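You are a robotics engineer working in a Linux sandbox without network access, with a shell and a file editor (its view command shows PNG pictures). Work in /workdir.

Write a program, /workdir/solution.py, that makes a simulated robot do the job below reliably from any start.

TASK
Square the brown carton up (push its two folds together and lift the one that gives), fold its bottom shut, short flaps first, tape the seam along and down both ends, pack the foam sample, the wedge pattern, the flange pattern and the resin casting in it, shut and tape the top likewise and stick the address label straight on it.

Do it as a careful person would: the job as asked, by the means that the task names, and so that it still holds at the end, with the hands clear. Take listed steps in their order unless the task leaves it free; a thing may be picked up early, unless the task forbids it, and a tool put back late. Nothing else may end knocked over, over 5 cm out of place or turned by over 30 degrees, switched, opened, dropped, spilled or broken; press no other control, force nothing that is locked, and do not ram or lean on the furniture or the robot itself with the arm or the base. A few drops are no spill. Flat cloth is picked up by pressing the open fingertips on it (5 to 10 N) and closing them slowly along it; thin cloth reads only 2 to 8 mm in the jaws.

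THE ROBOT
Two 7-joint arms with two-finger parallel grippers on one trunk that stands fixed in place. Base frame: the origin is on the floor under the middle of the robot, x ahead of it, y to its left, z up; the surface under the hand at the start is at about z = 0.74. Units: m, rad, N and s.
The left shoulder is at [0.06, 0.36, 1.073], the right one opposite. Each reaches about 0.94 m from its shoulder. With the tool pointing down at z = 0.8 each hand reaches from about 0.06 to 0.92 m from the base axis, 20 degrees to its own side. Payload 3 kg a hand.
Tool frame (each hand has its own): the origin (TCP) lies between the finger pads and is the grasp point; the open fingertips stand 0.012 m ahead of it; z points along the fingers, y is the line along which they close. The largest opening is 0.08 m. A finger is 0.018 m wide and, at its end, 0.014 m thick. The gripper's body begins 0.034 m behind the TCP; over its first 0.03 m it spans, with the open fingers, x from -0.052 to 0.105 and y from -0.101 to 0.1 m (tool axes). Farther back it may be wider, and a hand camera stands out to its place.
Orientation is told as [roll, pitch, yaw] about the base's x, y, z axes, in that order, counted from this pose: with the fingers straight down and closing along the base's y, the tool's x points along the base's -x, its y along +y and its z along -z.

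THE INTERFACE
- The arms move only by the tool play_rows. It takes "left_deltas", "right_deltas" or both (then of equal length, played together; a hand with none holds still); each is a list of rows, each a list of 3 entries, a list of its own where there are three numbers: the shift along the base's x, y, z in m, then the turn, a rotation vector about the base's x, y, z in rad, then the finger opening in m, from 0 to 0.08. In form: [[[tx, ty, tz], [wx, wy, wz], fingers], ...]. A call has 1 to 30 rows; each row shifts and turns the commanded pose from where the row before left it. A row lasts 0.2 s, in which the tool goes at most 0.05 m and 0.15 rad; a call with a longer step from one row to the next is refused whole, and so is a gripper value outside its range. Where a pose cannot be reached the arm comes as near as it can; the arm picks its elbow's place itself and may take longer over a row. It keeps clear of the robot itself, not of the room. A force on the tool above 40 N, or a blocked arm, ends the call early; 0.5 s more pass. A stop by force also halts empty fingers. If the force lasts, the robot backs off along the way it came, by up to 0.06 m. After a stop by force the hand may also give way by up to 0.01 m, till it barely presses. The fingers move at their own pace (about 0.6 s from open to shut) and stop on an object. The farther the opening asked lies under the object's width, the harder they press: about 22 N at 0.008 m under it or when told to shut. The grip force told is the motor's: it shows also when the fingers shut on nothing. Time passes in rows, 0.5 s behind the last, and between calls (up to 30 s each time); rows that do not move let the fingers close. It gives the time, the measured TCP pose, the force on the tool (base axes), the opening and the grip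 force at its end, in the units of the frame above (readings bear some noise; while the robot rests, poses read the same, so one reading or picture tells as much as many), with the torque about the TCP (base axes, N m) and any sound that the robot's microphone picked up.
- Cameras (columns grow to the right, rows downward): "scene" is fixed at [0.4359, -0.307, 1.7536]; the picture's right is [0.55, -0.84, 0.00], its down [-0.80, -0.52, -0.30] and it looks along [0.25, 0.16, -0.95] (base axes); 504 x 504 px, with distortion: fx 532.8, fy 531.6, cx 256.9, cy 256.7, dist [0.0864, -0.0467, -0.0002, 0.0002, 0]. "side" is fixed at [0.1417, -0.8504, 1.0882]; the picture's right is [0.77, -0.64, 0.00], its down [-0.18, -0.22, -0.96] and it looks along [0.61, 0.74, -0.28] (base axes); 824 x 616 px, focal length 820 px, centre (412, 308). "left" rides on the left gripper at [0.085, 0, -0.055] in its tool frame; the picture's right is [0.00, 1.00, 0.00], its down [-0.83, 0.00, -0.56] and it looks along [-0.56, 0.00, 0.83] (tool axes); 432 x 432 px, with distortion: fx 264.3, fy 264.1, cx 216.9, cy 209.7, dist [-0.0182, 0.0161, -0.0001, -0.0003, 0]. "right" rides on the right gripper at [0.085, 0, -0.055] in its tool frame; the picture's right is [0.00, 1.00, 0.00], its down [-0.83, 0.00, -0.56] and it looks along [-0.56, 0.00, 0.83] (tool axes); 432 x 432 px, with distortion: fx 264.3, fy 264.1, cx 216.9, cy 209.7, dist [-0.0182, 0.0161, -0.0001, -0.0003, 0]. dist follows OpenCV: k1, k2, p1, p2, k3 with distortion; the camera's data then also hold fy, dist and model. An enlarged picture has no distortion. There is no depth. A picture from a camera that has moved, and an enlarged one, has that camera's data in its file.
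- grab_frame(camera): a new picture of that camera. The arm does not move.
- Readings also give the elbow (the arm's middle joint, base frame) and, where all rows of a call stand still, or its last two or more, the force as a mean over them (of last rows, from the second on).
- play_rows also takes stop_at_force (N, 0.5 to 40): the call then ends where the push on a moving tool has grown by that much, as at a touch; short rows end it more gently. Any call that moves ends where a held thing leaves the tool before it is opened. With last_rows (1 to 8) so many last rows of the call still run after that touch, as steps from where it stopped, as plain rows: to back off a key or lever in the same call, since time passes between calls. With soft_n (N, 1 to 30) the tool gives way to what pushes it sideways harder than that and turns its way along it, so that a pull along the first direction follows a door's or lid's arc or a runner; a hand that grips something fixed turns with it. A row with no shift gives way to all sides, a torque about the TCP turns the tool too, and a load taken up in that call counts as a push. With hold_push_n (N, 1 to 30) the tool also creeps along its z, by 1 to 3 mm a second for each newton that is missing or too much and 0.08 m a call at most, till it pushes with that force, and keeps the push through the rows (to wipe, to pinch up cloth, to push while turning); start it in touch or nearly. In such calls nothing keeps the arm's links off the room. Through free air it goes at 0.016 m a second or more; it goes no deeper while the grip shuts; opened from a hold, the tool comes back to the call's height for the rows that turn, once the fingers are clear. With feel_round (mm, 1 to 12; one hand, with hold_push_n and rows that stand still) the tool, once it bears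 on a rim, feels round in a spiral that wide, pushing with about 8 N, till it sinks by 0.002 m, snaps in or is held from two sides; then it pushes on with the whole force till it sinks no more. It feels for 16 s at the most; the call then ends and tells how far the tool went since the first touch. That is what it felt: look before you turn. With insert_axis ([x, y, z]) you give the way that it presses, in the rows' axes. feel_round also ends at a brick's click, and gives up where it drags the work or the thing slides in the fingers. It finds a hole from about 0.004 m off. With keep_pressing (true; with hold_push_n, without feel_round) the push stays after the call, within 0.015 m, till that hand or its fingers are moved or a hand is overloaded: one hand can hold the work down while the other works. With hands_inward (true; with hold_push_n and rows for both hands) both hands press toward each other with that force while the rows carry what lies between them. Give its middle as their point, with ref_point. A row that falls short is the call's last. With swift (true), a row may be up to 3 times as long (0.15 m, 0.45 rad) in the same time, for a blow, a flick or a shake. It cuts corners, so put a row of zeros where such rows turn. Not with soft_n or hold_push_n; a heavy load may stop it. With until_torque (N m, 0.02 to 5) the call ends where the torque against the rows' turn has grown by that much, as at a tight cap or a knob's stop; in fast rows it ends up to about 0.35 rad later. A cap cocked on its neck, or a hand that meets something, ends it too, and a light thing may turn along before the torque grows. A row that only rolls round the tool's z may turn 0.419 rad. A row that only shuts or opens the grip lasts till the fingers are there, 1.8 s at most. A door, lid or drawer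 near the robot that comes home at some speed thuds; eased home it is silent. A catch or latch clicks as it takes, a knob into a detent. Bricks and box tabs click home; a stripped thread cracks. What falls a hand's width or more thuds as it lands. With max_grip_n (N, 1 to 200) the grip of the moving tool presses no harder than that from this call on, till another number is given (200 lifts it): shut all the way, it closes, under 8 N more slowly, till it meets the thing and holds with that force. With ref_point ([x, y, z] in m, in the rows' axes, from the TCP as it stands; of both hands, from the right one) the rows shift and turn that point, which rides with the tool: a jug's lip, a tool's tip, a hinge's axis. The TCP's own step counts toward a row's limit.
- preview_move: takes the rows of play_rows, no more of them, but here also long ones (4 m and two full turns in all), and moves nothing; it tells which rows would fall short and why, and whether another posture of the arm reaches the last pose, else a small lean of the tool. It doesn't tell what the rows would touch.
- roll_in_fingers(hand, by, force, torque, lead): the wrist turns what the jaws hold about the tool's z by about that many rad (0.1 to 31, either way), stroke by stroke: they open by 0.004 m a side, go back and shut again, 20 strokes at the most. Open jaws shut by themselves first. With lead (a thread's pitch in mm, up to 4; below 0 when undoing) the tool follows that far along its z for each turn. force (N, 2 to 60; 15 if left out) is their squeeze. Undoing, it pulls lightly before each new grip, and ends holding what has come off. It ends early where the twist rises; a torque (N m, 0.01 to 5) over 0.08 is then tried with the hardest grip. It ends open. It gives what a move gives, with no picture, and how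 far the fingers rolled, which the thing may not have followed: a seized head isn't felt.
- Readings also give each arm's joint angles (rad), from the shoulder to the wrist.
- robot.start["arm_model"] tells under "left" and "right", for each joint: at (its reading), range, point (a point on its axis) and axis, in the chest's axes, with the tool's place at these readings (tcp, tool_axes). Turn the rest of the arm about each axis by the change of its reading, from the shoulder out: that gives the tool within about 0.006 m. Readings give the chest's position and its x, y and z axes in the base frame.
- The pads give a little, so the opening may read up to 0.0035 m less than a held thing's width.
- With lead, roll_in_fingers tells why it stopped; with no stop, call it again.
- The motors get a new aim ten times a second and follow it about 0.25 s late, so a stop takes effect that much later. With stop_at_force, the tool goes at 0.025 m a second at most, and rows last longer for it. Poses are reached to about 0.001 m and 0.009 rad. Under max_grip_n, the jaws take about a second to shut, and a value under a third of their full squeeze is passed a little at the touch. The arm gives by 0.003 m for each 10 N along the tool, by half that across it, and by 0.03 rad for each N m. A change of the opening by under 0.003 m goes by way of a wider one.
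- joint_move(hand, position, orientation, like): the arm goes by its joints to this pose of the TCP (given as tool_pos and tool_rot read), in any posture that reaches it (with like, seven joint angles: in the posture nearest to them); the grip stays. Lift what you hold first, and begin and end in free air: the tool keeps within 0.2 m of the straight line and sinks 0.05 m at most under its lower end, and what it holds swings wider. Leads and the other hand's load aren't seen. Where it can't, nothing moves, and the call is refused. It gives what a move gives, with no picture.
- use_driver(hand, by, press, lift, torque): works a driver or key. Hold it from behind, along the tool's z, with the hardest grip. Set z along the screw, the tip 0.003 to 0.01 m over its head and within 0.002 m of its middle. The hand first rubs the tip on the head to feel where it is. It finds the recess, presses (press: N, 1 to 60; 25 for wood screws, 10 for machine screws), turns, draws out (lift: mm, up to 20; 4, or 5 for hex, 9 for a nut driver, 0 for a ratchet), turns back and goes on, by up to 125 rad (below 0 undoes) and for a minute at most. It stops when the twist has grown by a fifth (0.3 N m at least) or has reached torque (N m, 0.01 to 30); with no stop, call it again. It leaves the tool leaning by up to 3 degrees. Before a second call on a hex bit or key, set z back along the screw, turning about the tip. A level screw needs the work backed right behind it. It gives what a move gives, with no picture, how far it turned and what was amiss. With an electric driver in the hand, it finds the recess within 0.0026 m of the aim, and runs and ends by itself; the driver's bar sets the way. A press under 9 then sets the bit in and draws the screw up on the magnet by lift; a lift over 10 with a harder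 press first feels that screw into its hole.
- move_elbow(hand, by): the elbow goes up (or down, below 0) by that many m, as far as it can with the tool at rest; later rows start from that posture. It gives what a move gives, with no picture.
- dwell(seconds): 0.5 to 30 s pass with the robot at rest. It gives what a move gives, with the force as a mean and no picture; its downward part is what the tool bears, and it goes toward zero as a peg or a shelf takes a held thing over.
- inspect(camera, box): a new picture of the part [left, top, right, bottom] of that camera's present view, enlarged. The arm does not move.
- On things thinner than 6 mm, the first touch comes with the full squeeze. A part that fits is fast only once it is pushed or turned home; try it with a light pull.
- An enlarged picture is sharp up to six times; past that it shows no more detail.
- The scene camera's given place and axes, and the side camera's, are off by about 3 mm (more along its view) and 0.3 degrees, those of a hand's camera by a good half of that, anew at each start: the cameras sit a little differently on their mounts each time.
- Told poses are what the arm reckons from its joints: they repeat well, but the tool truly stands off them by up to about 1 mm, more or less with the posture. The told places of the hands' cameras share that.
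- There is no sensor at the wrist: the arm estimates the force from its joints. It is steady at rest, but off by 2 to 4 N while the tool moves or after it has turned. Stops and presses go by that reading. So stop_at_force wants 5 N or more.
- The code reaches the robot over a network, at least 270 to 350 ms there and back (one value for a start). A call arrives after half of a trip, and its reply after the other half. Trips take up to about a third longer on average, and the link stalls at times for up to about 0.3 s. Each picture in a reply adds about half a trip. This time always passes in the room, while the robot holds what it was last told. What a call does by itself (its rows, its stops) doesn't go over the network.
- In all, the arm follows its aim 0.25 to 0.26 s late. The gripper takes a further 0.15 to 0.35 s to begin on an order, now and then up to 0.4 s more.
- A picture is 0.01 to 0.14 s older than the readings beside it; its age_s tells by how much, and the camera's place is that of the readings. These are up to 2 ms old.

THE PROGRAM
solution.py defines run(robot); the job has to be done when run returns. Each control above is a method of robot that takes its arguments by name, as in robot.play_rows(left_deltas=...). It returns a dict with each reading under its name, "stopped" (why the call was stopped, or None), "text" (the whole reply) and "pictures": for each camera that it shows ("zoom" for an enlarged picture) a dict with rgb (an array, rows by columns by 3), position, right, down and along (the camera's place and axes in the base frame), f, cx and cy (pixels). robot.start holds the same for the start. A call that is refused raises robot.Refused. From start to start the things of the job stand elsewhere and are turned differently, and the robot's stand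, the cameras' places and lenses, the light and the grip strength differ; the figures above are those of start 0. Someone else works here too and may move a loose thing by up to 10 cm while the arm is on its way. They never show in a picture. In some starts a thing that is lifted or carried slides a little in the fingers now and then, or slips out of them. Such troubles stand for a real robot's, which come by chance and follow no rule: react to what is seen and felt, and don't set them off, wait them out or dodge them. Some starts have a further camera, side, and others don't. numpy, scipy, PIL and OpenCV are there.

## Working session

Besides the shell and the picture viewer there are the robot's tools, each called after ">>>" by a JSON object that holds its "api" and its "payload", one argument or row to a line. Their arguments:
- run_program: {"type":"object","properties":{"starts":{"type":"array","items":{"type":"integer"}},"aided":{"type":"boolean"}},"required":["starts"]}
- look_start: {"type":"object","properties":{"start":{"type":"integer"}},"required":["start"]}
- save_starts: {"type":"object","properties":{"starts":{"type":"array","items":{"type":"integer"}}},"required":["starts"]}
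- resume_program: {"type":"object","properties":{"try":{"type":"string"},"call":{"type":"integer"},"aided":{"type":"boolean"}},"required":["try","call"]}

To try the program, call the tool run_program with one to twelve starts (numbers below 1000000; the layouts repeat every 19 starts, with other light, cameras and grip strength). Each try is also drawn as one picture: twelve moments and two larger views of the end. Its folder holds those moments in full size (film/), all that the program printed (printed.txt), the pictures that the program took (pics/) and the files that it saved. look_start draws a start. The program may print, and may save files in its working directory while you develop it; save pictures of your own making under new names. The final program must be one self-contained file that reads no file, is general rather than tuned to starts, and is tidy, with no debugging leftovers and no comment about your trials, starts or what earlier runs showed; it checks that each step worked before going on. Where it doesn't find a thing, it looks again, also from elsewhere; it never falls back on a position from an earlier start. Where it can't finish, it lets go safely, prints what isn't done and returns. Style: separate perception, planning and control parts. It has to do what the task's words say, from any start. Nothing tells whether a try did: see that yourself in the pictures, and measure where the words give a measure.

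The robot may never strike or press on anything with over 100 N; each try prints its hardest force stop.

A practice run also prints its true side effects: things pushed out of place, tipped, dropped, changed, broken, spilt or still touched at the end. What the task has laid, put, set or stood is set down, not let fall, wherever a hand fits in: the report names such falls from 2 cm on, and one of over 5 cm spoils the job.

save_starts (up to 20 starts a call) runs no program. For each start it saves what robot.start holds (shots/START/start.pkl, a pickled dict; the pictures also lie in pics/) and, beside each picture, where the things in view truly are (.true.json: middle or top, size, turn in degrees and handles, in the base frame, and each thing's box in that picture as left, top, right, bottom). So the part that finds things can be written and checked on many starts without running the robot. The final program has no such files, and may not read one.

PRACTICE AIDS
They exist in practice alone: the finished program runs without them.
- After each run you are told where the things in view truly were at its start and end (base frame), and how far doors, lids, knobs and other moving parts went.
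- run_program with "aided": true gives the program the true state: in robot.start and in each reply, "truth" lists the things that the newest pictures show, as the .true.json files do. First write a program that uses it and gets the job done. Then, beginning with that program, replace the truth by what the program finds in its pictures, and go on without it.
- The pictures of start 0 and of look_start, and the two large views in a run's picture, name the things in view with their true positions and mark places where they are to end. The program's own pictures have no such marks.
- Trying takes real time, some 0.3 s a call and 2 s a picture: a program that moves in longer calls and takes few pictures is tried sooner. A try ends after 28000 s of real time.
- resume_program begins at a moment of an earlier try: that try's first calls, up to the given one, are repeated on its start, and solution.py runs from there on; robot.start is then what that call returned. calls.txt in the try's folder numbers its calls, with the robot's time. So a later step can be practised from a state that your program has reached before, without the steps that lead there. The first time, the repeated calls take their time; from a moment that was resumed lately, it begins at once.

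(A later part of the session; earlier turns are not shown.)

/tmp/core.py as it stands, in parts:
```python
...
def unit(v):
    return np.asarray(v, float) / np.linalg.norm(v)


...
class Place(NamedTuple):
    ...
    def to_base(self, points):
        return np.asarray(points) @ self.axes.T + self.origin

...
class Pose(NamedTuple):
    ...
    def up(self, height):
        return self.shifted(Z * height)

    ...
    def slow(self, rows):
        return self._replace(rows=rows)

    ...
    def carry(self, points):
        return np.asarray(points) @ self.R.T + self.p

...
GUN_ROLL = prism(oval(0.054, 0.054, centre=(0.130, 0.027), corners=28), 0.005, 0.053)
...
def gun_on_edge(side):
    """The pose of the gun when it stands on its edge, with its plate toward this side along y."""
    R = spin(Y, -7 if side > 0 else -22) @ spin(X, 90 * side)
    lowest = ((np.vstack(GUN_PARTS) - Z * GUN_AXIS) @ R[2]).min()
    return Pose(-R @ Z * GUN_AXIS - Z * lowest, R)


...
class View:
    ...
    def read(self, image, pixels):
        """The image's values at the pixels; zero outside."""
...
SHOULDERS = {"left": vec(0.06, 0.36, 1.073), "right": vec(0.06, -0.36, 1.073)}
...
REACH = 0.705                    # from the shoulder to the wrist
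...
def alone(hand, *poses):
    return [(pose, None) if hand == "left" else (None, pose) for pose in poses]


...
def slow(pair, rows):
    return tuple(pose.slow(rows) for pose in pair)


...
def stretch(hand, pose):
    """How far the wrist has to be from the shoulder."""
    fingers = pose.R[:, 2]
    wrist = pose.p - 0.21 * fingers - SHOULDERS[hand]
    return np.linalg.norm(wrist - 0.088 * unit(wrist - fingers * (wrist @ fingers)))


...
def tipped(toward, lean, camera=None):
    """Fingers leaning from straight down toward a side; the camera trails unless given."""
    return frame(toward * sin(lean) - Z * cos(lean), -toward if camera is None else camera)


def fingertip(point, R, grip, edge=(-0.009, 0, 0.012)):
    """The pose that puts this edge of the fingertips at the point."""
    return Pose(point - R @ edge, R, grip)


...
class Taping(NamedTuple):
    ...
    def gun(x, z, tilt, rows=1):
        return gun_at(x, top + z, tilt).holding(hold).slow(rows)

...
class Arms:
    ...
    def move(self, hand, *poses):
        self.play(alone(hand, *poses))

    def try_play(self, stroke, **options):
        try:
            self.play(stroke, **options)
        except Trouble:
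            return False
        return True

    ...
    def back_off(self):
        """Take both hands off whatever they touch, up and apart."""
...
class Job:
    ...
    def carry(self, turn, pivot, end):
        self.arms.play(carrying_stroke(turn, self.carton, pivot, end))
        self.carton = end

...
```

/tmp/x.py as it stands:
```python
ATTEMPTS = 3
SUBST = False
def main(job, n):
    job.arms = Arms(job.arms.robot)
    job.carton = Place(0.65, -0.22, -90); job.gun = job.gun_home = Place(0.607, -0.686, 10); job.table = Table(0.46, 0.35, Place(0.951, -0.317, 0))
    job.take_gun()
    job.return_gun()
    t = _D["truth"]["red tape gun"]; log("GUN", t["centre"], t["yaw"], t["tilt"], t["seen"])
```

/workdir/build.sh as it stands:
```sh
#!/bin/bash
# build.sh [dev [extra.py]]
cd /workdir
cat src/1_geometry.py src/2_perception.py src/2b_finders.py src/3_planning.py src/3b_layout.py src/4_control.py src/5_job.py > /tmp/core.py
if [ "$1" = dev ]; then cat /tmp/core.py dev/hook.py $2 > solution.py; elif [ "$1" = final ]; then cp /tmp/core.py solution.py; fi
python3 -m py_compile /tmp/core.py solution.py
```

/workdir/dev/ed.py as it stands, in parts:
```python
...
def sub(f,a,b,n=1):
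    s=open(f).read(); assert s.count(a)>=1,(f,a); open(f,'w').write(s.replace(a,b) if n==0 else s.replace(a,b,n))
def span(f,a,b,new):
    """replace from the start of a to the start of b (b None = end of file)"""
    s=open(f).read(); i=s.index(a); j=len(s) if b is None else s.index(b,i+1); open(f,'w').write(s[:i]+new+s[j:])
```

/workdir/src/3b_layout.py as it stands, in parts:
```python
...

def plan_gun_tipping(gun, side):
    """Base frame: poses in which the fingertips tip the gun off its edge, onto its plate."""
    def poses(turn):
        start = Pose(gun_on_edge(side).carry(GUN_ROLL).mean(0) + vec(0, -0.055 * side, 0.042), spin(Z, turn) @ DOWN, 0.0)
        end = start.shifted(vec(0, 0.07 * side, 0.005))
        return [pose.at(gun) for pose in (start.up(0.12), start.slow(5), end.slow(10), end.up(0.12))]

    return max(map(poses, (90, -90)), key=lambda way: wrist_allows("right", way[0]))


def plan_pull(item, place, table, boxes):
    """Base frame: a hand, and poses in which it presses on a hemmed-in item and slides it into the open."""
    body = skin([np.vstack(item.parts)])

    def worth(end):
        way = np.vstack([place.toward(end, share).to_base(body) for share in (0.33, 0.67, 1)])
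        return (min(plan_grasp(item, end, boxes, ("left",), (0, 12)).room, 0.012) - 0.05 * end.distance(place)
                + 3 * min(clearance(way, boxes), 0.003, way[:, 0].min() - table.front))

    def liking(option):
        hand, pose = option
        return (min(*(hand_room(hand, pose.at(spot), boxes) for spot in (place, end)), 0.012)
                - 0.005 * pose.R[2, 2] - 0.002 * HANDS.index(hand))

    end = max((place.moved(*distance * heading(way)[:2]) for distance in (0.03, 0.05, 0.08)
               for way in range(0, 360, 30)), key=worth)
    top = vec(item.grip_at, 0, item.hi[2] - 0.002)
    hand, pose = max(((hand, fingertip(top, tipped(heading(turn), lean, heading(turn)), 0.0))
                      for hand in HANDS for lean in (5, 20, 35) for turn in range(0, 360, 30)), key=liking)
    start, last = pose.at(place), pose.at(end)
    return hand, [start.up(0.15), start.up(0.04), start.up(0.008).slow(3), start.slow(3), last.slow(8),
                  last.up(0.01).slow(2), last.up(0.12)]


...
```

```bash
cd /workdir; ls runs | tail -12; tail -30 runs/049_start3/log.txt | cut -c1-260; cat dev/hook.py | head -150
```

```text
047_start6
047_start9
048_start13
048_start14
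048_start18
048_start2
048_start3
048_start5
048_start7
048_start8
048_start9
049_start3
[2 182] FIND_GUN None - None cpu0.2
[3 185]   take_gun/ready_gun/see_gun/travel 8  r517,-560,1186 F-0,1,-0 w80 q-0.3,-0.0,-0.0,1.8,-0.1,1.7,-0.4
[4 185] FIND_GUN None - None cpu1.6
[5 190]   take_gun/ready_gun/see_gun/look_over_table/travel 6  l464,120,1167 F-0,1,0 w80 q0.3,-0.1,0.2,1.9,0.1,1.6,0.4 r462,-440,1168 F-1,1,2 w80 q-0.2,-0.3,0.1,2.1,-0.0,1.6,-0.2
[8 194]   take_gun/ready_gun/see_gun/look_over_table/travel 6  l661,120,1168 F0,1,-1 w80 q0.3,0.5,0.1,1.0,0.0,1.9,0.4 r662,-439,1169 F-0,1,0 w80 q-0.2,0.4,0.1,1.3,-0.1,1.8,-0.1
[10 194] FIND_GUN None - None cpu4.4
[10 194] FIND_GUN_ON_EDGE 710,-674,16.7 - side -1 1.08 cpu4.7
[11 210]   take_gun/ready_gun/see_gun 30  r826,-611,839 F3,4,1 w0 q-0.4,1.4,0.2,0.4,-0.2,1.3,-2.1 SHORT right row 24: the arm is stretched; short by 0.006 m and 0.0 rad)
[12 211]   take_gun/ready_gun/see_gun 8  r826,-612,839 F0,4,2 w0 q-0.4,1.4,0.2,0.4,-0.2,1.3,-2.1 SHORT right row 1: the arm is stretched; short by 0.014 m and 0.0 rad)
[13 212]   take_gun/ready_gun/see_gun 7  r826,-614,839 F1,4,-0 w0 q-0.4,1.4,0.2,0.5,-0.2,1.3,-2.1 SHORT right row 1: the arm is stretched; short by 0.019 m and 0.0 rad)
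[14 213]   take_gun/ready_gun/see_gun 6  r825,-615,839 F2,4,0 w0 q-0.4,1.3,0.2,0.5,-0.2,1.3,-2.1 SHORT right row 1: the arm is stretched; short by 0.024 m and 0.0 rad)
[14 213] CRASH lution.py", line 2703, in main
    job.take_gun()
    ~~~~~~~~~~~~^^
  File "solution.py", line 2202, in take_gun
    self.ready_gun()
    ~~~~~~~~~~~~~~^^
  File "solution.py", line 2184, in ready_gun
    found = self.see_gun(boxes)
  File "solution.py", line 2177, in see_gun
    self.arms.move("right", *plan_gun_tipping(standing.place, standing.state))
    ~~~~~~~~~~~~~~^^^^^^^^^^^^^^^^^^^^^^^^^^^^^^^^^^^^^^^^^^^^^^^^^^^^^^^^^^^^
  File "solution.py", line 1712, in move
    self.play(alone(hand, *poses))
    ~~~~~~~~~^^^^^^^^^^^^^^^^^^^^^
  File "solution.py", line 1709, in play
    raise Trouble(self.reply["stopped"] or "a pose is out of reach")
<run_path>.Trouble: a pose is out of reach

[14 213] END fo -148,111,15 y79 t0 | we -335,-38,13 y-44 t0 | fl -208,-60,15 y156 t0 | re -306,-161,17 y-148 t0


# ---------------- development hook ----------------
import sys, os, json, pickle, time, traceback
np.set_printoptions(precision=3, suppress=True, linewidth=200)
_LOG = open("log.txt", "a", buffering=1)
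_D = {"calls": 0, "truth": {}, "time": 0.0, "pic": 0}
STOP_AT = 99
SUBST = True


def log(*a):
    print("[%d %.0f]" % (_D["calls"], _D["time"]), *a, file=_LOG)


def where():
    f = sys._getframe(); n = []
    while f:
        if f.f_code.co_name not in ("run", "attempt", "<lambda>", "play", "move", "try_play", "call", "_play", "where", "_see", "send", "wrapped", "_attempt") and isinstance(f.f_locals.get("self"), (Job, Arms)):
            n.append(f.f_code.co_name)
        f = f.f_back
    return "/".join(n[::-1])


def mm(v):
    return ",".join("%.0f" % (1000 * x) for x in v)


def pl(p):
    return "None" if p is None else "%.0f,%.0f,%.1f" % (p[0] * 1000, p[1] * 1000, p[2])


class Spy:
    def __init__(self, robot):
        self.r = robot; self.Refused = robot.Refused; self.start = robot.start; self.take(robot.start)

    def take(self, reply):
        _D["time"] = reply.get("time", _D["time"])
        for t in reply.get("truth") or []:
            _D["truth"][t["name"]] = dict(t, seen=_D["calls"])

    def __getattr__(self, name):
        def call(**kw):
            try:
                reply = getattr(self.r, name)(**kw)
            except self.Refused as e:
                log("REFUSED", name, str(e)[:200]); raise
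            _D["calls"] += 1
            self.take(reply)
            tc = true_carton()
            if tc and _D.get("tc") and (tc[0].distance(_D["tc"]) > 0.006 or abs(wrap(tc[0].yaw - _D["tc"].yaw, 180)) > 2.5) and not re.search("carry|square_up|see_flaps$|bring_shut_carton$", where()):
                log("MOVED", where(), pl(_D["tc"]), "->", pl(tc[0]))
                _D["tc"] = None
            if tc and (not _D.get("tc") or re.search("carry|square_up|see_flaps$|bring_shut_carton$", where())):
                _D["tc"] = tc[0]
            if name == "preview_move":
                log("PREVIEW", reply["text"][:300].replace("\n", " | "))
            if name == "move_elbow":
                log("ELBOW", np.round(reply["left_elbow"], 2))
            if name == "grab_frame":
                _D["pic"] += 1
            if name == "joint_move":
                log("JM", where(), kw["hand"], mm(kw["position"]), np.round(reply[kw["hand"] + "_joint angles"], 1), reply["stopped"])
            if name == "play_rows":
                s = ""
                for h in HANDS:
                    if h + "_deltas" in kw:
                        s += " %s%s F%s w%.0f q%s" % (h[0], mm(reply[h + "_tool_pos"]), ",".join("%.0f" % x for x in reply[h + "_ft_force"]), 1000 * reply[h + "_gripper_width"], ",".join("%.1f" % x for x in reply[h + "_joint angles"]))
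                        n = len(kw[h + "_deltas"])
                heard = re.findall(r"heard:(.*)", reply["text"])
                short = re.findall(r"[^\n]*short by[^\n]*", reply["text"])
                if short:
                    open("short.txt", "a").write(reply["text"] + "\n")
                    short = [re.sub(r"hand out of reach.*?\(", "", short[0])]
                log(" ", where(), n, s, *heard, *(["STOP", reply["stopped"]] if reply["stopped"] else []), *(["SHORT", short[0][:200]] if short else []))
            return reply
        return call


def true_carton():
    T = _D["truth"]
    if "brown carton" not in T or "brown carton inside" not in T:
        return None
    walls = sorted([t for n, t in T.items() if n.endswith(" wall")], key=lambda t: -t["seen"])
    if not walls:
        return None
    F = vec(*T["brown carton"]["centre"]); up = -unit(walls[0]["axis"]); a = heading(T["brown carton"]["yaw"])
    a = unit(a - up * (a @ up)); w = np.cross(a, up)
    th = walls[0]["now"] if "back" not in walls[0]["name"] else 180 - walls[0]["now"]
    if th < 78 and w[2] > 0.9:
        return Place(F[0], F[1], T["brown carton"]["yaw"]), 0.0, th, None
    if w @ (vec(*T["brown carton inside"]["top"]) - F) < 0:
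        a, w = -a, -w
    c = F + w * (0.00175 + 0.08 * sin(th)) + a * 0.08 * cos(th)
    place = Place(c[0], c[1], wrap(bearing(a) + 90, 180) - 90)
    flaps = [np.nan] * 4
    for n, t in T.items():
        if n.endswith("flap") and t["pivot"][2] > c[2] + 0.03 and abs(up[2]) > 0.9 and t["seen"] > _D["calls"] - 3:
            q = place.to_local(t["pivot"])
            flaps[int(q[0] > 0) if abs(q[0]) > 0.06 else 2 + int(q[1] > 0)] = t["now"]
    return place, c[2] - TABLE, th, vec(*flaps)


def true_place(name):
    t = _D["truth"].get(name)
    if t is None or t["seen"] < _D["calls"] - 6:
        return None
    if "gun" in name:
        return Place(*t["handles"][0][:2], t["yaw"])
    return Place(*t["centre"][:2], t["yaw"] + 90 * ("label" in name))


def diff(a, b, period=360):
    return "-" if a is None or b is None else "d%.1f,%.1f,%.1f" % (1000 * (a.x - b.x), 1000 * (a.y - b.y), wrap(a.yaw - b.yaw, period))


_see_carton = Job.see_carton


def _see(self, height, *stages):
    t0 = time.process_time()
    try:
        r = _see_carton(self, height, *stages)
    except Trouble:
        tc = true_carton(); log("SEE FAIL", tc and (pl(tc[0]), tc[1:])); raise
    tc = true_carton()
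    log("SEE", where(), pl(self.carton), "stage", r[0], np.round(r[1]), "score %.2f" % _D.get("score", 0), *((diff(self.carton, tc[0]), "h%.0f a%.0f" % (1000 * tc[1], tc[2]), tc[3] if tc[3] is None else np.round(tc[3])) if tc else ()), "cpu%.1f" % (time.process_time() - t0))
    return r


Job.see_carton = _see


def watch(name, show):
    fn = globals()[name]

    def wrapped(*a, **k):
        t0 = time.process_time()
        r = fn(*a, **k)
        try:
            out = show(r, *a, **k)
            if isinstance(out, list):
                log("SUBST", name); r = out[1]; out = out[0]
            if out is not None:
                log(name.upper(), out, "cpu%.1f" % (time.process_time() - t0))
        except Exception:
            log("hook error", name, traceback.format_exc()[-300:])
        return r
    globals()[name] = wrapped
```

```bash
cd /workdir; cat src/2_perception.py src/2b_finders.py
```

```text
# ======================================================================
# Perception: colours, outlines and model fitting
# ======================================================================

# Hue, its tolerance and the least strength, against the table as white.
COLOURS = {"card": (34, 14, 0.18), "tape": (37, 12, 0.57), "gun": (17, 32, 0.52),
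           "red": (0, 17, 0.30), "yellow": (54, 11, 0.36), "green": (172, 22, 0.17),
           "blue": (-146, 22, 0.30)}
NEAR = 0.3                       # in pictures from nearer than this, more pixels of error are allowed


def ramp(value, width):
    return np.clip(0.5 + value / width, 0, 1).astype(np.float32)


class View:
    """One picture with its camera."""

    def __init__(self, picture, white=None):
        self.position = np.array(picture["position"], float)
        self.axes = np.array([picture[key] for key in ("right", "down", "along")], float)
        self.focal = vec(picture["f"], picture.get("fy", picture["f"]))
        self.centre = vec(picture["cx"], picture["cy"]) - 0.5
        self.radial = picture.get("dist", (0, 0))[:2]
        self.rgb = cv2.GaussianBlur(np.asarray(picture["rgb"], np.float32), (0, 0), 0.6)
        self.clear = np.ones(self.rgb.shape[:2], np.float32)
        self.white = self.table_colour() if white is None else white
        self.maps = {}

    def project(self, points):
        local = (np.asarray(points) - self.position) @ self.axes.T
        flat = np.clip(local[..., :2] / np.maximum(local[..., 2:], 1e-3), -9, 9)
        square = np.minimum((flat ** 2).sum(-1, keepdims=True), 1.4)
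        return self.centre + self.focal * flat * (
            1 + self.radial[0] * square + self.radial[1] * square ** 2)

    def read(self, image, pixels):
        """The image's values at the pixels; zero outside."""
        pixels = np.asarray(pixels, np.float32)
        flat = pixels.reshape(-1, 2)
        padded = np.zeros((len(flat) // 1024 * 1024 + 1024, 2), np.float32)
        padded[:len(flat)] = flat
        values = cv2.remap(image, padded.reshape(-1, 1024, 2), None, cv2.INTER_LINEAR)
        values = values.reshape(len(padded), -1)[:len(flat)]
        return values.reshape(pixels.shape[:-1] + image.shape[2:])

    def hide(self, parts, margin=3):
        """Leave out of account what these parts cover."""
        for part in parts:
            if ((part - self.position) @ self.axes[2]).min() < 0.01:
                continue
            hull = cv2.convexHull(np.round(self.project(part)).astype(np.int32))
            cv2.fillConvexPoly(self.clear, hull, 0)
            cv2.polylines(self.clear, [hull], True, 0, 2 * margin)

    def table_colour(self):
        """The colour of the bright, least tinted ground in front of the robot."""
        ground = np.mgrid[0.3:0.9:0.01, -0.7:0.3:0.01, TABLE:TABLE + 0.5].reshape(3, -1).T
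        colours = self.read(self.rgb, self.project(ground))
        colours = colours[colours.min(1) > 15]
        if len(colours) < 100:
            colours = self.rgb.reshape(-1, 3) + 1
        colours = colours[colours.sum(1) >= np.percentile(colours.sum(1), 40)]
        warmth = np.log(colours[:, 0] / colours[:, 2])
        return np.median(colours[warmth < np.percentile(warmth, 15) + 0.2], axis=0)

    def map(self, name):
        """Each pixel's hue, strength of colour or light."""
        if not self.maps:
            level = self.rgb / self.white
            red, green, blue = np.moveaxis(np.log(level + 0.04), -1, 0)
            a, b = red - (green + blue) / 2, (green - blue) * 0.866
            self.maps = {"hue": np.degrees(np.arctan2(b, a)).astype(np.float32),
                         "strength": np.hypot(a, b).astype(np.float32),
                         "light": level.mean(-1).astype(np.float32)}
        return self.maps[name]

    def likeness(self, colour):
        """For each pixel, from 0 to 1, how much it looks like the named colour."""
        if colour not in self.maps:
            hue, strength, light = (self.map(name) for name in ("hue", "strength", "light"))
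            if colour == "pale":
                self.maps[colour] = ramp(light - 0.58, 0.2) * ramp(0.22 - strength, 0.1)
            elif colour == "dark":
                self.maps[colour] = ramp(0.55 - light, 0.2) * ramp(0.45 - strength, 0.1)
            else:
                middle, tolerance, least = COLOURS[colour]
                self.maps[colour] = (ramp(tolerance - np.abs(wrap(hue - middle)), tolerance / 2)
                                     * ramp(strength - least, least) * ramp(light - 0.07, 0.06))
        return self.maps[colour]

    def find_edges(self, colour, pixels, normals, reach):
        """How far along each normal the colour ends, and whether it does."""
        steps = np.arange(-reach - 3, reach + 3.01, 0.5)
        lines = pixels[:, None] + normals[:, None] * steps[:, None]
        profile = self.read(self.likeness(colour), lines) * 1.0
        usable = self.read(self.clear, lines) > 0.99
        total = np.cumsum(profile, axis=1)
        middle = np.arange(6, len(steps) - 6)
        fall = (total[:, middle - 1] - total[:, middle - 6]
                - total[:, middle + 5] + total[:, middle]) / 5
        fall *= usable[:, middle - 5] & usable[:, middle + 5]
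        best = (fall * (1 - 0.35 * np.abs(steps[middle]) / reach)).argmax(1)
        rows = np.arange(len(pixels))
        window = self.read(self.rgb, lines[rows[:, None], middle[best, None] + np.arange(-5, 6)])
        change = np.einsum("nkc,nc->nk", np.diff(window, axis=1), window[:, -1] - window[:, 0])
        weight = np.maximum(change, 0) ** 2 + 1e-6
        fine = weight @ (np.arange(-4.5, 5) / 2) / weight.sum(1)
        return steps[middle[best]] + fine, fall[rows, best] > 0.35


def outline(view, parts, spacing=5.0):
    """Points on the visible outline of convex parts: two corners, a share and a normal each."""
    pixels = view.project(np.vstack(parts))
    starts = np.cumsum([0] + [len(part) for part in parts])
    hulls, found = [], []
    for start, stop in zip(starts, starts[1:]):
        ring = start + cv2.convexHull(pixels[start:stop].astype(np.float32),
                                      returnPoints=False).ravel()
        edges = pixels[np.roll(ring, -1)] - pixels[ring]
        lengths = np.linalg.norm(edges, axis=1) + 1e-9
        normals = np.column_stack([edges[:, 1], -edges[:, 0]]) / lengths[:, None]
        hulls.append((normals, (normals * pixels[ring]).sum(1)))
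        marks = np.arange(spacing / 2, min(lengths.sum(), 4000), spacing)
        ends = np.cumsum(lengths)
        edge = np.searchsorted(ends, marks)
        found.append((ring[edge], np.roll(ring, -1)[edge],
                      1 - (ends[edge] - marks) / lengths[edge], normals[edge]))
    first, second, share, normals = (np.concatenate(column) for column in zip(*found))
    spots = pixels[first] + share[:, None] * (pixels[second] - pixels[first])
    keep = ((view.read(view.clear, spots + 3 * normals) > 0.99)
            & (view.read(view.clear, spots - 3 * normals) > 0.99))
    for planes, offsets in hulls:
        for gap in (0.7, 3.0):
            keep &= ((spots + gap * normals) @ planes.T - offsets).max(1) > 0
    return first[keep], second[keep], share[keep, None], normals[keep]


class Fit(NamedTuple):
    values: np.ndarray
    score: float                 # share of the visible outline that was matched
    count: int                   # number of visible outline points


def fit(views, colour, model, guess, spread, reaches=(14, 9, 6, 4, 3, 3), spacing=5.0):
    """Move a model, a function from values to convex parts, onto the colour's outline."""
    guess, spread = np.array(guess, float), np.array(spread, float)
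    values, score, count = guess, 0.0, 0
    for reach in reaches:
        parts = model(values)
        clouds = np.array([np.vstack(parts)] + [np.vstack(model(values + step))
                                                for step in np.diag(spread * 0.01)])
        slopes, errors, count = [], [], 0
        for view in views:
            zoom = np.clip(NEAR / np.linalg.norm(clouds[0].mean(0) - view.position), 1, 2.5)
            first, second, share, normals = outline(view, parts, spacing * zoom)
            if not len(first):
                continue
            pixels = view.project(clouds)
            spots = pixels[:, first] + share * (pixels[:, second] - pixels[:, first])
            offsets, seen = view.find_edges(colour, spots[0], normals, round(reach * zoom))
            slopes.append((((spots[1:] - spots[0]) * normals).sum(-1).T / 0.01)[seen] / zoom)
            errors.append(offsets[seen] / zoom)
            count += len(first)
        if sum(map(len, errors)) < 6:
            return Fit(values, 0.0, count)
        slopes, errors = np.vstack(slopes), np.concatenate(errors)
        step = np.zeros(len(values))
        for width in (reach, reach / 2, reach / 3, reach / 4):
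            weighted = slopes.T / (1 + ((errors - slopes @ step) / width) ** 2)
            step = np.linalg.solve(weighted @ slopes + 4 * np.eye(len(step)),
                                   weighted @ errors - 4 * (values - guess) / spread)
        values = values + step * spread
        score = np.sum(np.abs(errors - slopes @ step) < max(1.6, spacing / 2)) / count
    return Fit(values, score, count)


def placed(parts):
    """The model of rigid parts standing at (x, y, yaw)."""
    return lambda values: [Place(*values[:3]).to_base(part) for part in parts]


def evidence(views, colour, points):
    """From -1 to 1, whether the views show the colour at the points; 0 where unseen."""
    total, weight = 0.0, 0.0
    for view in views:
        pixels = view.project(points)
        clear = view.read(view.clear, pixels)
        total = total + clear * (2 * view.read(view.likeness(colour), pixels) - 1)
        weight = weight + clear
    return total / np.maximum(weight, 1)


def inner_points(parts, count):
    """Points spread through the parts, out to their corners."""
    rng = np.random.default_rng(0)
    sizes = vec(*[np.prod(np.sort(np.ptp(part, axis=0))[1:]) for part in parts])
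    return np.vstack([rng.dirichlet(np.full(len(part), 1.6 / len(part)), share) @ part
                      for part, share in zip(parts, np.ceil(count * sizes / sizes.sum()).astype(int))])


def search(views, marks, area, yaws, step, keep=3):
    """The most likely places in the area (x0, x1, y0, y1) for points of given colours."""
    grid = np.mgrid[area[0]:area[1]:step, area[2]:area[3]:step, TABLE:TABLE + 0.5].reshape(3, -1).T
    total = sum(len(points) for _, points in marks)
    found = []
    for yaw in yaws:
        turned = [(colour, points @ spin(Z, yaw).T) for colour, points in marks]
        colour, points = turned[0]
        sample = points[::max(1, len(points) // 8)]
        spots = grid[evidence(views, colour, grid[:, None] + sample).mean(1) > -0.2]
        if len(spots):
            scores = sum(evidence(views, colour, spots[:, None] + points).sum(1)
                         for colour, points in turned) / total
            found += [(scores[i], Place(*spots[i, :2], yaw)) for i in np.argsort(-scores)[:40]]
    best = []
    for score, place in sorted(found, reverse=True):
        if len(best) < keep and score > 0.1 and not any(place.near(other, 0.04, 40) for other in best):
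            best.append(place)
    return best


def around(place, reach):
    return place.x - reach, place.x + reach, place.y - reach, place.y + reach


def best_fit(views, colour, model, guesses, spread, least, **options):
    """The best of the fits from several guesses, or None where none is good."""
    fits = [fit(views, colour, model, guess, spread, **options) for guess in guesses]
    fits = [f for f in fits if f.score >= least and f.count >= 12]
    return max(fits, key=lambda f: f.score, default=None)


# ======================================================================
# Perception: finding and checking the things
# ======================================================================

PLACE_SPREAD = (0.02, 0.02, 15)


class Found(NamedTuple):
    place: Place
    state: np.ndarray            # angles of walls or flaps
    score: float


def level_grid(xs, ys, height=0.0):
    return np.stack(np.meshgrid(xs, ys, [height], indexing="ij"), -1)[:, :, 0]


def locate(views, colour, shape, states=((),), near=None, area=None,
           yaws=range(0, 360, 15), least=0.55, spacing=5.0):
    """Find shape(state) at the expected place or else anywhere in the area; None if not there."""
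    def model(values):
        return placed(shape(values[3:]))(values)

    def attempt(guesses):
        spread = PLACE_SPREAD + (20,) * len(states[0])
        return best_fit(views, colour, model, guesses, spread, least, spacing=spacing)

    fits = [attempt([(*near, *state) for state in states])] if near else []
    if area and not (fits and fits[0] and fits[0].score > 0.75):
        for state in states:
            parts = shape(state)
            marks = [(colour, inner_points(parts, 150 if len(parts) > 2 else 40))]
            fits.append(attempt([(*place, *state)
                                 for place in search(views, marks, area, yaws, 0.01, keep=2)]))
    best = max(filter(None, fits), key=lambda f: f.score, default=None)
    return best and Found(Place(*best.values[:2], wrap(best.values[2])), best.values[3:], best.score)


def rigid(parts):
    """The shape and the states of a thing that has no moving parts."""
    return lambda _: parts, [()]


def find_board(views):
    """The instruction board, known by its brown drawings."""
    margins = on_board(*itertools.product((-0.185, -0.025, 0.025, 0.18), (0.02, 0.04, 0.06)),
                       *itertools.product((0.13, 0.17), (0.11, 0.14, 0.17)))
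    marks = [("card", inner_points(DRAWINGS[:2], 40)), ("pale", margins)]
    guesses = search(views, marks, (0.6, 1.1, -0.7, 0.2), range(-32, 33, 8), 0.008, keep=4)
    best = best_fit(views, "card", placed(DRAWINGS), guesses, PLACE_SPREAD, 0.3, spacing=3.0)
    return best and Place(*best.values)


def straight_edge(views, lines):
    """Where, among parallel lines of points, the colour first changes along most of their length."""
    steps = []
    for view in views:
        pixels = view.project(lines)
        colours, clear = np.log(view.read(view.rgb, pixels) + 8), view.read(view.clear, pixels) > 0.99
        step = np.linalg.norm(colours[3:] - colours[:-3], axis=-1)
        steps.append(np.ma.array(step, mask=~(clear[3:] & clear[:-3])))
    steps = np.ma.hstack(steps)
    sharpness = np.ma.median(steps, axis=1).filled(0) * (steps.count(1) > 20)
    return lines[np.argmax(sharpness > 0.5 * sharpness.max()) + 2, 0]


def find_table(views, things):
    """The table's edges and the board on it; the things are left out of account."""
    for view in views:
        view.hide(things, margin=5)
    lo, hi = np.vstack(things).min(0), np.vstack(things).max(0)
    lines = level_grid(np.arange(lo[0] + 0.03, 0.2, -0.0025), np.arange(-0.7, hi[1], 0.005), TABLE)
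    front = straight_edge(views, lines)[0]
    lines = level_grid(front + np.arange(0.02, 0.4, 0.005), np.arange(hi[1] - 0.03, 0.7, 0.0025), TABLE)
    return Table(front, straight_edge(views, lines.swapaxes(0, 1))[1], find_board(views))


def lying_shape(state):
    return lying_carton(max(state[0], 0.5))


def find_flat_carton(views, area, near=None):
    """The flat or partly opened carton; the slots between its flaps tell its two ends apart."""
    found = locate(views, "card", lying_shape, [(2,)], near, area, range(0, 180, 10))
    if found is None or found.state[0] > 8:
        return found
    slot = np.array([(WIDTH - LENGTH / 2, side * y, 0.011)
                     for side in (-1, 1) for y in np.arange(0.06, 0.12, 0.005)])

    def dullest(place):
        lines = place.to_base(slot + X * np.arange(-0.012, 0.013, 0.002)[:, None, None])
        dips = []
        for view in views:
            pixels = view.project(lines)
            light = view.read(view.map("light"), pixels)[:, view.read(view.clear, pixels).min(0) > 0.99]
            dips += list(light[3:-3].min(0) / np.median(light, axis=0))
        return np.mean(dips) if dips else 0.9

    turned = Place(*found.place.to_base(X * 2 * FLAT_MIDDLE)[:2], wrap(found.place.yaw + 180))
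    if dullest(turned) < dullest(found.place):
        return locate(views, "card", lying_shape, [(2,)], turned)
    return found


def shows_carton(views, place, panels):
    """Whether the views show card where the panels should be, as far as they see them."""
    signs = evidence(views, "card", place.to_base(inner_points(panels, 400)))
    return np.sum(signs < -0.5) <= 0.12 * np.sum(np.abs(signs) > 0.5)


def find_item(views, item, near=None, area=None):
    yaws = [0] if item.round else range(0, 360, 30)
    return locate(views, item.colour, *rigid(item.parts), near, area, yaws, spacing=2.5)


def handle_at(views, gun):
    """From -1 to 1, whether the views show the gun's handle at this place."""
    return evidence(views, "red", gun.to_base(inner_points([GUN_HANDLE], 60))).mean()


def find_gun(views, area, sides=(1,)):
    """The gun, known by its red handle and hub.  Its state is 1, or -1 where it lies with its plate up."""
    finds = []
    for side in sides:
        hub = GUN_HUB if side > 0 else GUN_HUB[GUN_HUB[:, 1] > 0.035] * (1, -1, 1)
        marks = [("red", inner_points([GUN_HANDLE], 30)), ("red", inner_points([hub], 24))]
        for guess in search(views, marks, area, range(-180, 180, 8), 0.008, keep=4):
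            best = fit(views, "red", placed([GUN_HANDLE, hub]), guess, PLACE_SPREAD, spacing=3.0)
            place = Place(*best.values[:2], wrap(best.values[2]))
            signs = [evidence(views, colour, place.to_base(points)).mean() for colour, points in marks]
            if best.score > 0.5 and best.count > 30 and min(signs) > 0.25:
                finds.append(Found(place, side, best.score + min(signs)))
    return max(finds, key=lambda found: found.score, default=None)


def find_gun_on_edge(views, area):
    """The gun where a fall has left it on its edge.  Its state is the side toward which its plate faces."""
    finds = []
    for side in (1, -1):
        handle, roll, hub = map(gun_on_edge(side).carry, (GUN_HANDLE, GUN_ROLL, GUN_HUB))
        marks = [("red", inner_points([handle], 30)), ("gun", inner_points([roll], 24))]
        for guess in search(views, marks, area, range(-180, 180, 8), 0.008, keep=2):
            best = fit(views, "gun", placed([handle, roll]), guess, PLACE_SPREAD, spacing=3.0)
            place = Place(*best.values[:2], wrap(best.values[2]))
            signs = [evidence(views, colour, place.to_base(points)).mean()
                     for colour, points in marks + [("red", inner_points([hub], 24))]]
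            if best.score > 0.4 and min(signs[:2]) > 0.4:
                finds.append(Found(place, side, best.score + 0.3 * signs[2]))
    return max(finds, key=lambda found: found.score, default=None)


def find_label(views, area):
    """The place of the label: its dark feeder is found first, and then which way the label lies on it."""
    rim = level_grid(np.arange(-0.025, 0.08, 0.015), (-0.05, 0.05), FEEDER_HEIGHT).reshape(-1, 3)
    rear = level_grid((0.07,), np.arange(-0.03, 0.031, 0.015), FEEDER_HEIGHT).reshape(-1, 3)
    paper = level_grid(np.arange(-0.05, 0.051, 0.02), (-0.031, 0.031), FEEDER_HEIGHT).reshape(-1, 3)
    guesses = []
    for place in search(views, [("dark", np.vstack([rim, rear])), ("pale", paper)], area,
                        range(-90, 91, 10), 0.006):
        feeder = fit(views, "dark", placed([FEEDER]), place, PLACE_SPREAD, spacing=3.0)
        if feeder.score > 0.35:
            middle = Place(*feeder.values).to_base(FEEDER.mean(0))
            guesses += [Place(*(middle - heading(yaw) * FEEDER.mean(0)[0])[:2], wrap(yaw))
                        for yaw in feeder.values[2] + vec(0, 90, -90)]
    best = best_fit(views, "pale", placed([LABEL + Z * FEEDER_HEIGHT]), guesses, (0.005, 0.005, 4), 0.55,
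                    reaches=(5, 4, 3, 3), spacing=3.0)
    return best and Place(*best.values)


def handle_seen(view, tool, guess=(0, 0, 0)):
    """Slip, depth and side shift of the gun's handle, as the holding hand's camera sees them."""
    front = block((-0.036, *GUN_HANDLE.min(0)[1:]), (0.04, *GUN_HANDLE.max(0)[1:]))

    def model(values):
        return [tool.carry(gun_hold(values[0], 0, values[1], values[2]).carry(front))]

    guesses = [(guess[0] + slip, *guess[1:]) for slip in (0, -6, 6, -12, 12, -18, 18)]
    best = best_fit([view], "red", model, guesses, (10, 0.004, 0.003), 0.45,
                    reaches=(10, 7, 4, 3, 2, 2), spacing=2.5)
    return best and best.values


def gun_seen(view, tool, slip, deeper):
    """How far the gun has slid along its handle, as the other hand's camera sees it."""
    def model(values):
        hold = gun_hold(*values)
        return [tool.carry(hold.carry(part)) for part in (GUN_HANDLE, GUN_ROLL)]

    best = best_fit([view], "gun", model, [(slip, 0, deeper, 0)], (1, 0.01, 0.002, 0.003), 0.3,
                    spacing=3.0)
    return best and best.values


def label_seen(view, tool):
    """The label's pose in the frame of the tool that holds it."""
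    def model(values):
        return [tool.carry(label_hold(*values).carry(LABEL))]

    guesses = [(12, turn, 0, 0) for turn in (0, -10, 10, -20, 20)]
    best = best_fit([view], "pale", model, guesses, (6, 10, 0.006, 0.006), 0.4, spacing=3.0)
    return best and label_hold(*best.values)


def find_stuck_label(views, place, near):
    """The label on the shut carton, in the carton's frame."""
    def model(values):
        return [place.to_base(LABEL @ spin(Z, values[2]).T + vec(*values[:2], 2 * SHUT))]

    guesses = [(near[0] + dx, near[1], turn) for dx in (0, -0.015, 0.015) for turn in (0, -12, 12)]
    best = best_fit(views, "pale", model, guesses, PLACE_SPREAD, 0.5, spacing=3.0)
    return best and best.values


def tape_tint(view, place, line):
    """How the colour beside a line in the seam's plane differs from that of the bare card farther out."""
    def colour(*offsets):
        points = place.to_base(line[:, None] + Y * vec(*offsets)[:, None])
        return np.median(np.log(view.read(view.rgb, view.project(points)) + 2), axis=1)

    bare = colour(-0.055, -0.048, -0.041, 0.041, 0.048, 0.055)
    return np.stack([colour(-0.012, -0.009, -0.006), colour(0.006, 0.009, 0.012)]) - bare


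def tape_cover(views, place, top):
    """The share of the seam under tape, and the lengths of the left and the right tail."""
    depths = np.arange(0.008, 0.041, 0.004)
    seam, tails = [], []
    for view, side in zip(views, (-1, 1)):
        tint = tape_tint(view, place, np.array([(side * x, 0, top) for x in np.arange(0.005, 0.105, 0.01)]))
        seam.append((tint[..., 0] - tint[..., 2]).min(0) > 0.3)
        tint = tape_tint(view, place, np.array([(side * END, 0, top - depth) for depth in depths]))
        tail = np.linalg.norm(tint, axis=-1).min(0) > 0.14
        tails.append(depths[tail].max() if tail[:3].sum() >= 2 else 0.0)
    return np.mean(seam), *tails


def packed_span(view, place, item):
    """From where to where along the carton the item lies inside it; None if it doesn't."""
    xs = np.arange(-0.106, 0.107, 0.004)
    grid = level_grid(xs, np.arange(-0.076, 0.077, 0.004), FLOOR + 0.02)
    counts = (evidence([view], item.colour, place.to_base(grid)) > 0.2).sum(1)
    return (xs[counts >= 2].min(), xs[counts >= 2].max()) if counts[counts >= 2].sum() > 25 else None
```

```bash
cd /workdir; python - <<'E'
exec(open('dev/ed.py').read())
span(L,'def plan_gun_tipping(gun, side):','def plan_pull(','''def plan_gun_tipping(gun, side):
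    """Base frame: poses in which the fingertips tip the gun off its edge, onto its plate."""
    roll = gun_on_edge(side).carry(GUN_ROLL).mean(0)
    points = gun.to_base(roll + np.array([(0, -0.055 * side, 0.03), (0, 0.015 * side, 0.035)]))
    outward = unit((points[0] - SHOULDERS["right"]) * (1, 1, 0))
    for lean in (5, 15, 25, 35, 45):
        start, end = (fingertip(point, tipped(outward, lean, outward), 0.0, (0, 0, 0.012)) for point in points)
        if max(stretch("right", pose) for pose in (start, end)) < REACH - 0.01:
            break
    return [start.up(0.12), start.slow(5), end.slow(10), end.up(0.12)]


''')
sub(J,'''            self.arms.move("right", *plan_gun_tipping(standing.place, standing.state))
''','''            if not self.arms.try_play(alone("right", *plan_gun_tipping(standing.place, standing.state))):
                self.arms.back_off()
''')
E
cat dev/ed.py; grep -n "def plan_gun_tipping" -A16 src/3b_layout.py; ./build.sh dev /tmp/x.py
```

```text
G='/workdir/src/1_geometry.py'; V='/workdir/src/2_perception.py'; F='/workdir/src/2b_finders.py'; P='/workdir/src/3_planning.py'; L='/workdir/src/3b_layout.py'; C='/workdir/src/4_control.py'; J='/workdir/src/5_job.py'; H='/workdir/dev/hook.py'
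def sub(f,a,b,n=1):
    s=open(f).read(); assert s.count(a)>=1,(f,a); open(f,'w').write(s.replace(a,b) if n==0 else s.replace(a,b,n))
def span(f,a,b,new):
    """replace from the start of a to the start of b (b None = end of file)"""
    s=open(f).read(); i=s.index(a); j=len(s) if b is None else s.index(b,i+1); open(f,'w').write(s[:i]+new+s[j:])
240:def plan_gun_tipping(gun, side):
241-    """Base frame: poses in which the fingertips tip the gun off its edge, onto its plate."""
242-    roll = gun_on_edge(side).carry(GUN_ROLL).mean(0)
243-    points = gun.to_base(roll + np.array([(0, -0.055 * side, 0.03), (0, 0.015 * side, 0.035)]))
244-    outward = unit((points[0] - SHOULDERS["right"]) * (1, 1, 0))
245-    for lean in (5, 15, 25, 35, 45):
246-        start, end = (fingertip(point, tipped(outward, lean, outward), 0.0, (0, 0, 0.012)) for point in points)
247-        if max(stretch("right", pose) for pose in (start, end)) < REACH - 0.01:
248-            break
249-    return [start.up(0.12), start.slow(5), end.slow(10), end.up(0.12)]
250-
251-
252-def plan_pull(item, place, table, boxes):
253-    """Base frame: a hand, and poses in which it presses on a hemmed-in item and slides it into the open."""
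254-    body = skin([np.vstack(item.parts)])
255-
256-    def worth(end):
```

>>> {"api": "resume_program", "payload": {
  "try": "048_start3",
  "call": 85,
  "aided": true
}}

```text
start 3: the program ran to its end; ended at 282 s after 32 calls; force stops 0; side effects: none; picture: runs/050_start3/film.png
truly, at the start (base frame, m): brown carton middle [0.65, -0.22, 0.742], turned -90.0 degrees; foam sample middle [0.761, -0.072, 0.755], turned -11.0 degrees; brown carton inside top [0.608, -0.22, 0.823], turned -90.0 degrees; wedge pattern middle [0.612, 0.115, 0.753], turned -134.0 degrees; flange pattern middle [0.59, -0.012, 0.755], turned 66.0 degrees; resin casting middle [0.489, 0.086, 0.757], turned 122.0 degrees; address label middle [0.805, 0.04, 0.815], turned -90.0 degrees; brown carton back bottom flap middle [0.561, -0.38, 0.751], turned to 0.0 degrees (shut 90.0, open 0.0); brown carton right bottom flap middle [0.565, -0.41, 0.745], turned to -0.0 degrees (shut 90.0, open 0.0); brown carton back wall middle [0.65, -0.38, 0.751], turned to 178.0 degrees (shut 90.0, open 0.0); brown carton right wall middle [0.65, -0.41, 0.745], turned to 2.0 degrees (shut 90.0, open 0.0); brown carton front bottom flap middle [0.561, -0.22, 0.742], turned to 0.0 degrees (shut 90.0, open 0.0); brown carton left bottom flap middle [0.565, -0.19, 0.748], turned to 0.0 degrees (shut 90.0, open 0.0); brown carton back top flap middle [0.739, -0.38, 0.751], turned to 0.0 degrees (shut 90.0, open 0.0); brown carton right top flap middle [0.735, -0.41, 0.745], turned to -0.0 degrees (shut 90.0, open 0.0); brown carton left wall middle [0.65, -0.19, 0.748], turned to 2.0 degrees (shut 90.0, open 0.0)
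truly, at the end (base frame, m): brown carton middle [0.65, -0.22, 0.742], turned -90.0 degrees; foam sample middle [0.761, -0.072, 0.755], turned -11.0 degrees; brown carton inside top [0.608, -0.22, 0.823], turned -90.0 degrees; wedge pattern middle [0.612, 0.115, 0.753], turned -134.0 degrees; flange pattern middle [0.59, -0.012, 0.755], turned 66.0 degrees; resin casting middle [0.489, 0.086, 0.757], turned 122.0 degrees; address label middle [0.805, 0.04, 0.815], turned -90.0 degrees; red tape gun middle [0.79, -0.78, 0.789], turned -17.0 degrees; brown carton right top flap middle [0.735, -0.41, 0.745], turned to -0.0 degrees (shut 90.0, open 0.0); brown carton back top flap middle [0.739, -0.38, 0.751], turned to 0.0 degrees (shut 90.0, open 0.0); label feeder middle [0.831, 0.04, 0.777], turned -90.0 degrees; brown carton right wall middle [0.65, -0.41, 0.745], turned to 2.0 degrees (shut 90.0, open 0.0)
truly, parts that move: brown carton back bottom flap turns from 90 (shut) to 0 (open) degrees: 0 at the start, 0 to 0 on the way, 0 at the end; brown carton right bottom flap turns from 90 (shut) to 0 (open) degrees: -0 at the start, -0 to -0 on the way, -0 at the end; brown carton back wall turns from 90 (shut) to 0 (open) degrees: 178 at the start, 178 to 178 on the way, 178 at the end; brown carton right wall turns from 90 (shut) to 0 (open) degrees: 2 at the start, 2 to 2 on the way, 2 at the end; brown carton front bottom flap turns from 90 (shut) to 0 (open) degrees: 0 at the start, 0 to 0 on the way, 0 at the end; brown carton left bottom flap turns from 90 (shut) to 0 (open) degrees: 0 at the start, 0 to 0 on the way, 0 at the end; brown carton back top flap turns from 90 (shut) to 0 (open) degrees: 0 at the start, 0 to 0 on the way, 0 at the end; brown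 carton right top flap turns from 90 (shut) to 0 (open) degrees: -0 at the start, -0 to -0 on the way, -0 at the end
```

```bash
cd /workdir; cat runs/050_start3/log.txt | cut -c1-240; ls runs/050_start3/film runs/050_start3/pics | head -40
```

```text
[1 182]   take_gun/ready_gun/see_gun/travel 10  r636,-680,968 F-2,1,1 w80 q-0.4,0.4,-0.1,1.7,0.0,1.0,-0.7
[2 182] FIND_GUN None - None cpu0.2
[3 185]   take_gun/ready_gun/see_gun/travel 8  r516,-560,1188 F-1,1,0 w80 q-0.3,-0.0,-0.0,1.8,-0.1,1.7,-0.4
[4 185] FIND_GUN None - None cpu1.7
[5 190]   take_gun/ready_gun/see_gun/look_over_table/travel 6  l464,119,1167 F-0,1,0 w80 q0.3,-0.1,0.2,1.9,0.1,1.6,0.4 r463,-441,1167 F-1,2,2 w80 q-0.2,-0.3,0.1,2.1,-0.0,1.6,-0.2
[8 194]   take_gun/ready_gun/see_gun/look_over_table/travel 6  l662,121,1168 F0,1,-1 w80 q0.3,0.5,0.1,1.0,0.0,1.8,0.4 r662,-440,1168 F-1,2,0 w80 q-0.2,0.4,0.1,1.3,-0.1,1.8,-0.1
[10 194] FIND_GUN None - None cpu4.9
[10 194] FIND_GUN_ON_EDGE 710,-674,16.7 - side -1 1.08 cpu5.3
[11 212]   take_gun/ready_gun/see_gun 30  r824,-608,838 F2,4,0 w0 q-0.6,1.0,0.4,1.2,-0.5,0.7,-2.9
[12 215]   take_gun/ready_gun/see_gun 9  r835,-649,960 F2,2,0 w0 q-0.6,1.0,0.5,1.0,-0.4,1.0,-3.0
[13 220]   take_gun/ready_gun/see_gun/travel 22  r517,-558,1186 F0,-0,2 w80 q-0.5,-0.0,0.2,1.8,-0.1,1.7,-0.4
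[14 220] FIND_GUN None - None cpu1.7
[15 225]   take_gun/ready_gun/see_gun/look_over_table/travel 6  l463,119,1167 F0,0,-0 w80 q0.3,-0.1,0.2,1.9,0.1,1.6,0.4 r463,-440,1168 F-1,-0,1 w80 q-0.5,-0.3,0.3,2.1,0.0,1.6,-0.2
[18 229]   take_gun/ready_gun/see_gun/look_over_table/travel 6  l662,120,1167 F1,0,0 w80 q0.3,0.5,0.1,1.0,0.0,1.8,0.4 r662,-440,1168 F-1,-0,0 w80 q-0.4,0.4,0.3,1.3,-0.1,1.8,-0.1
[20 229] FIND_GUN None - None cpu4.0
[20 229] FIND_GUN_ON_EDGE 713,-692,1.9 - side -1 1.03 cpu4.5
[21 245]   take_gun/ready_gun/see_gun 30  r837,-660,838 F1,3,0 w0 q-0.7,1.1,0.6,1.2,-0.8,0.6,-2.8
[22 248]   take_gun/ready_gun/see_gun 9  r838,-702,960 F2,2,0 w0 q-0.8,1.0,0.7,1.1,-0.7,0.8,-2.9
[23 253]   take_gun/ready_gun/see_gun/travel 22  r516,-561,1186 F1,1,0 w80 q-0.7,-0.0,0.4,1.8,-0.1,1.7,-0.4
[24 253] FIND_GUN None - None cpu1.6
[25 258]   take_gun/ready_gun/see_gun/look_over_table/travel 6  l464,120,1168 F-0,0,0 w80 q0.3,-0.1,0.2,1.9,0.1,1.6,0.4 r462,-441,1168 F-1,2,1 w80 q-0.7,-0.3,0.5,2.1,0.1,1.6,-0.3
[28 262]   take_gun/ready_gun/see_gun/look_over_table/travel 6  l662,122,1169 F0,0,-1 w80 q0.3,0.5,0.2,1.0,0.0,1.8,0.4 r662,-439,1169 F0,0,1 w80 q-0.5,0.4,0.6,1.3,-0.2,1.8,-0.0
[30 262] FIND_GUN None - None cpu4.3
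[30 262] FIND_GUN_ON_EDGE 711,-708,-13.6 - side -1 0.88 cpu4.4
[31 279]   take_gun/ready_gun/see_gun 30  r837,-717,836 F2,4,1 w0 q-0.9,1.3,0.7,1.1,-1.1,0.5,-2.7
[32 281]   take_gun/ready_gun/see_gun 8  r829,-752,958 F3,4,-0 w0 q-1.0,1.1,0.8,1.1,-1.0,0.6,-2.8
[32 281] CRASH Traceback (most recent call last):
  File "solution.py", line 2693, in run
    main(job, number)
    ~~~~^^^^^^^^^^^^^
  File "solution.py", line 2706, in main
    job.take_gun()
    ~~~~~~~~~~~~^^
  File "solution.py", line 2205, in take_gun
    self.ready_gun()
    ~~~~~~~~~~~~~~^^
  File "solution.py", line 2187, in ready_gun
    found = self.see_gun(boxes)
  File "solution.py", line 2181, in see_gun
    raise Trouble("can't see the tape gun")
<run_path>.Trouble: can't see the tape gun

[32 281] END fo -148,111,15 y79 t0 | we -335,-38,13 y-44 t0 | fl -208,-60,15 y156 t0 | re -306,-161,17 y-148 t0
runs/050_start3/film:
00_178s.png
01_190s.png
02_190s.png
03_212s.png
04_225s.png
05_225s.png
06_245s.png
07_245s.png
08_259s.png
09_279s.png
10_279s.png
11_282s.png

runs/050_start3/pics:
107_right.json
107_right.png
109_right.json
109_right.png
111_right.json
111_right.png
114_left.json
114_left.png
115_right.json
115_right.png
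117_left.json
117_left.png
118_right.json
118_right.png
123_right.json
123_right.png
126_left.json
126_left.png
127_right.json
127_right.png
129_left.json
129_left.png
130_right.json
130_right.png
135_right.json
```

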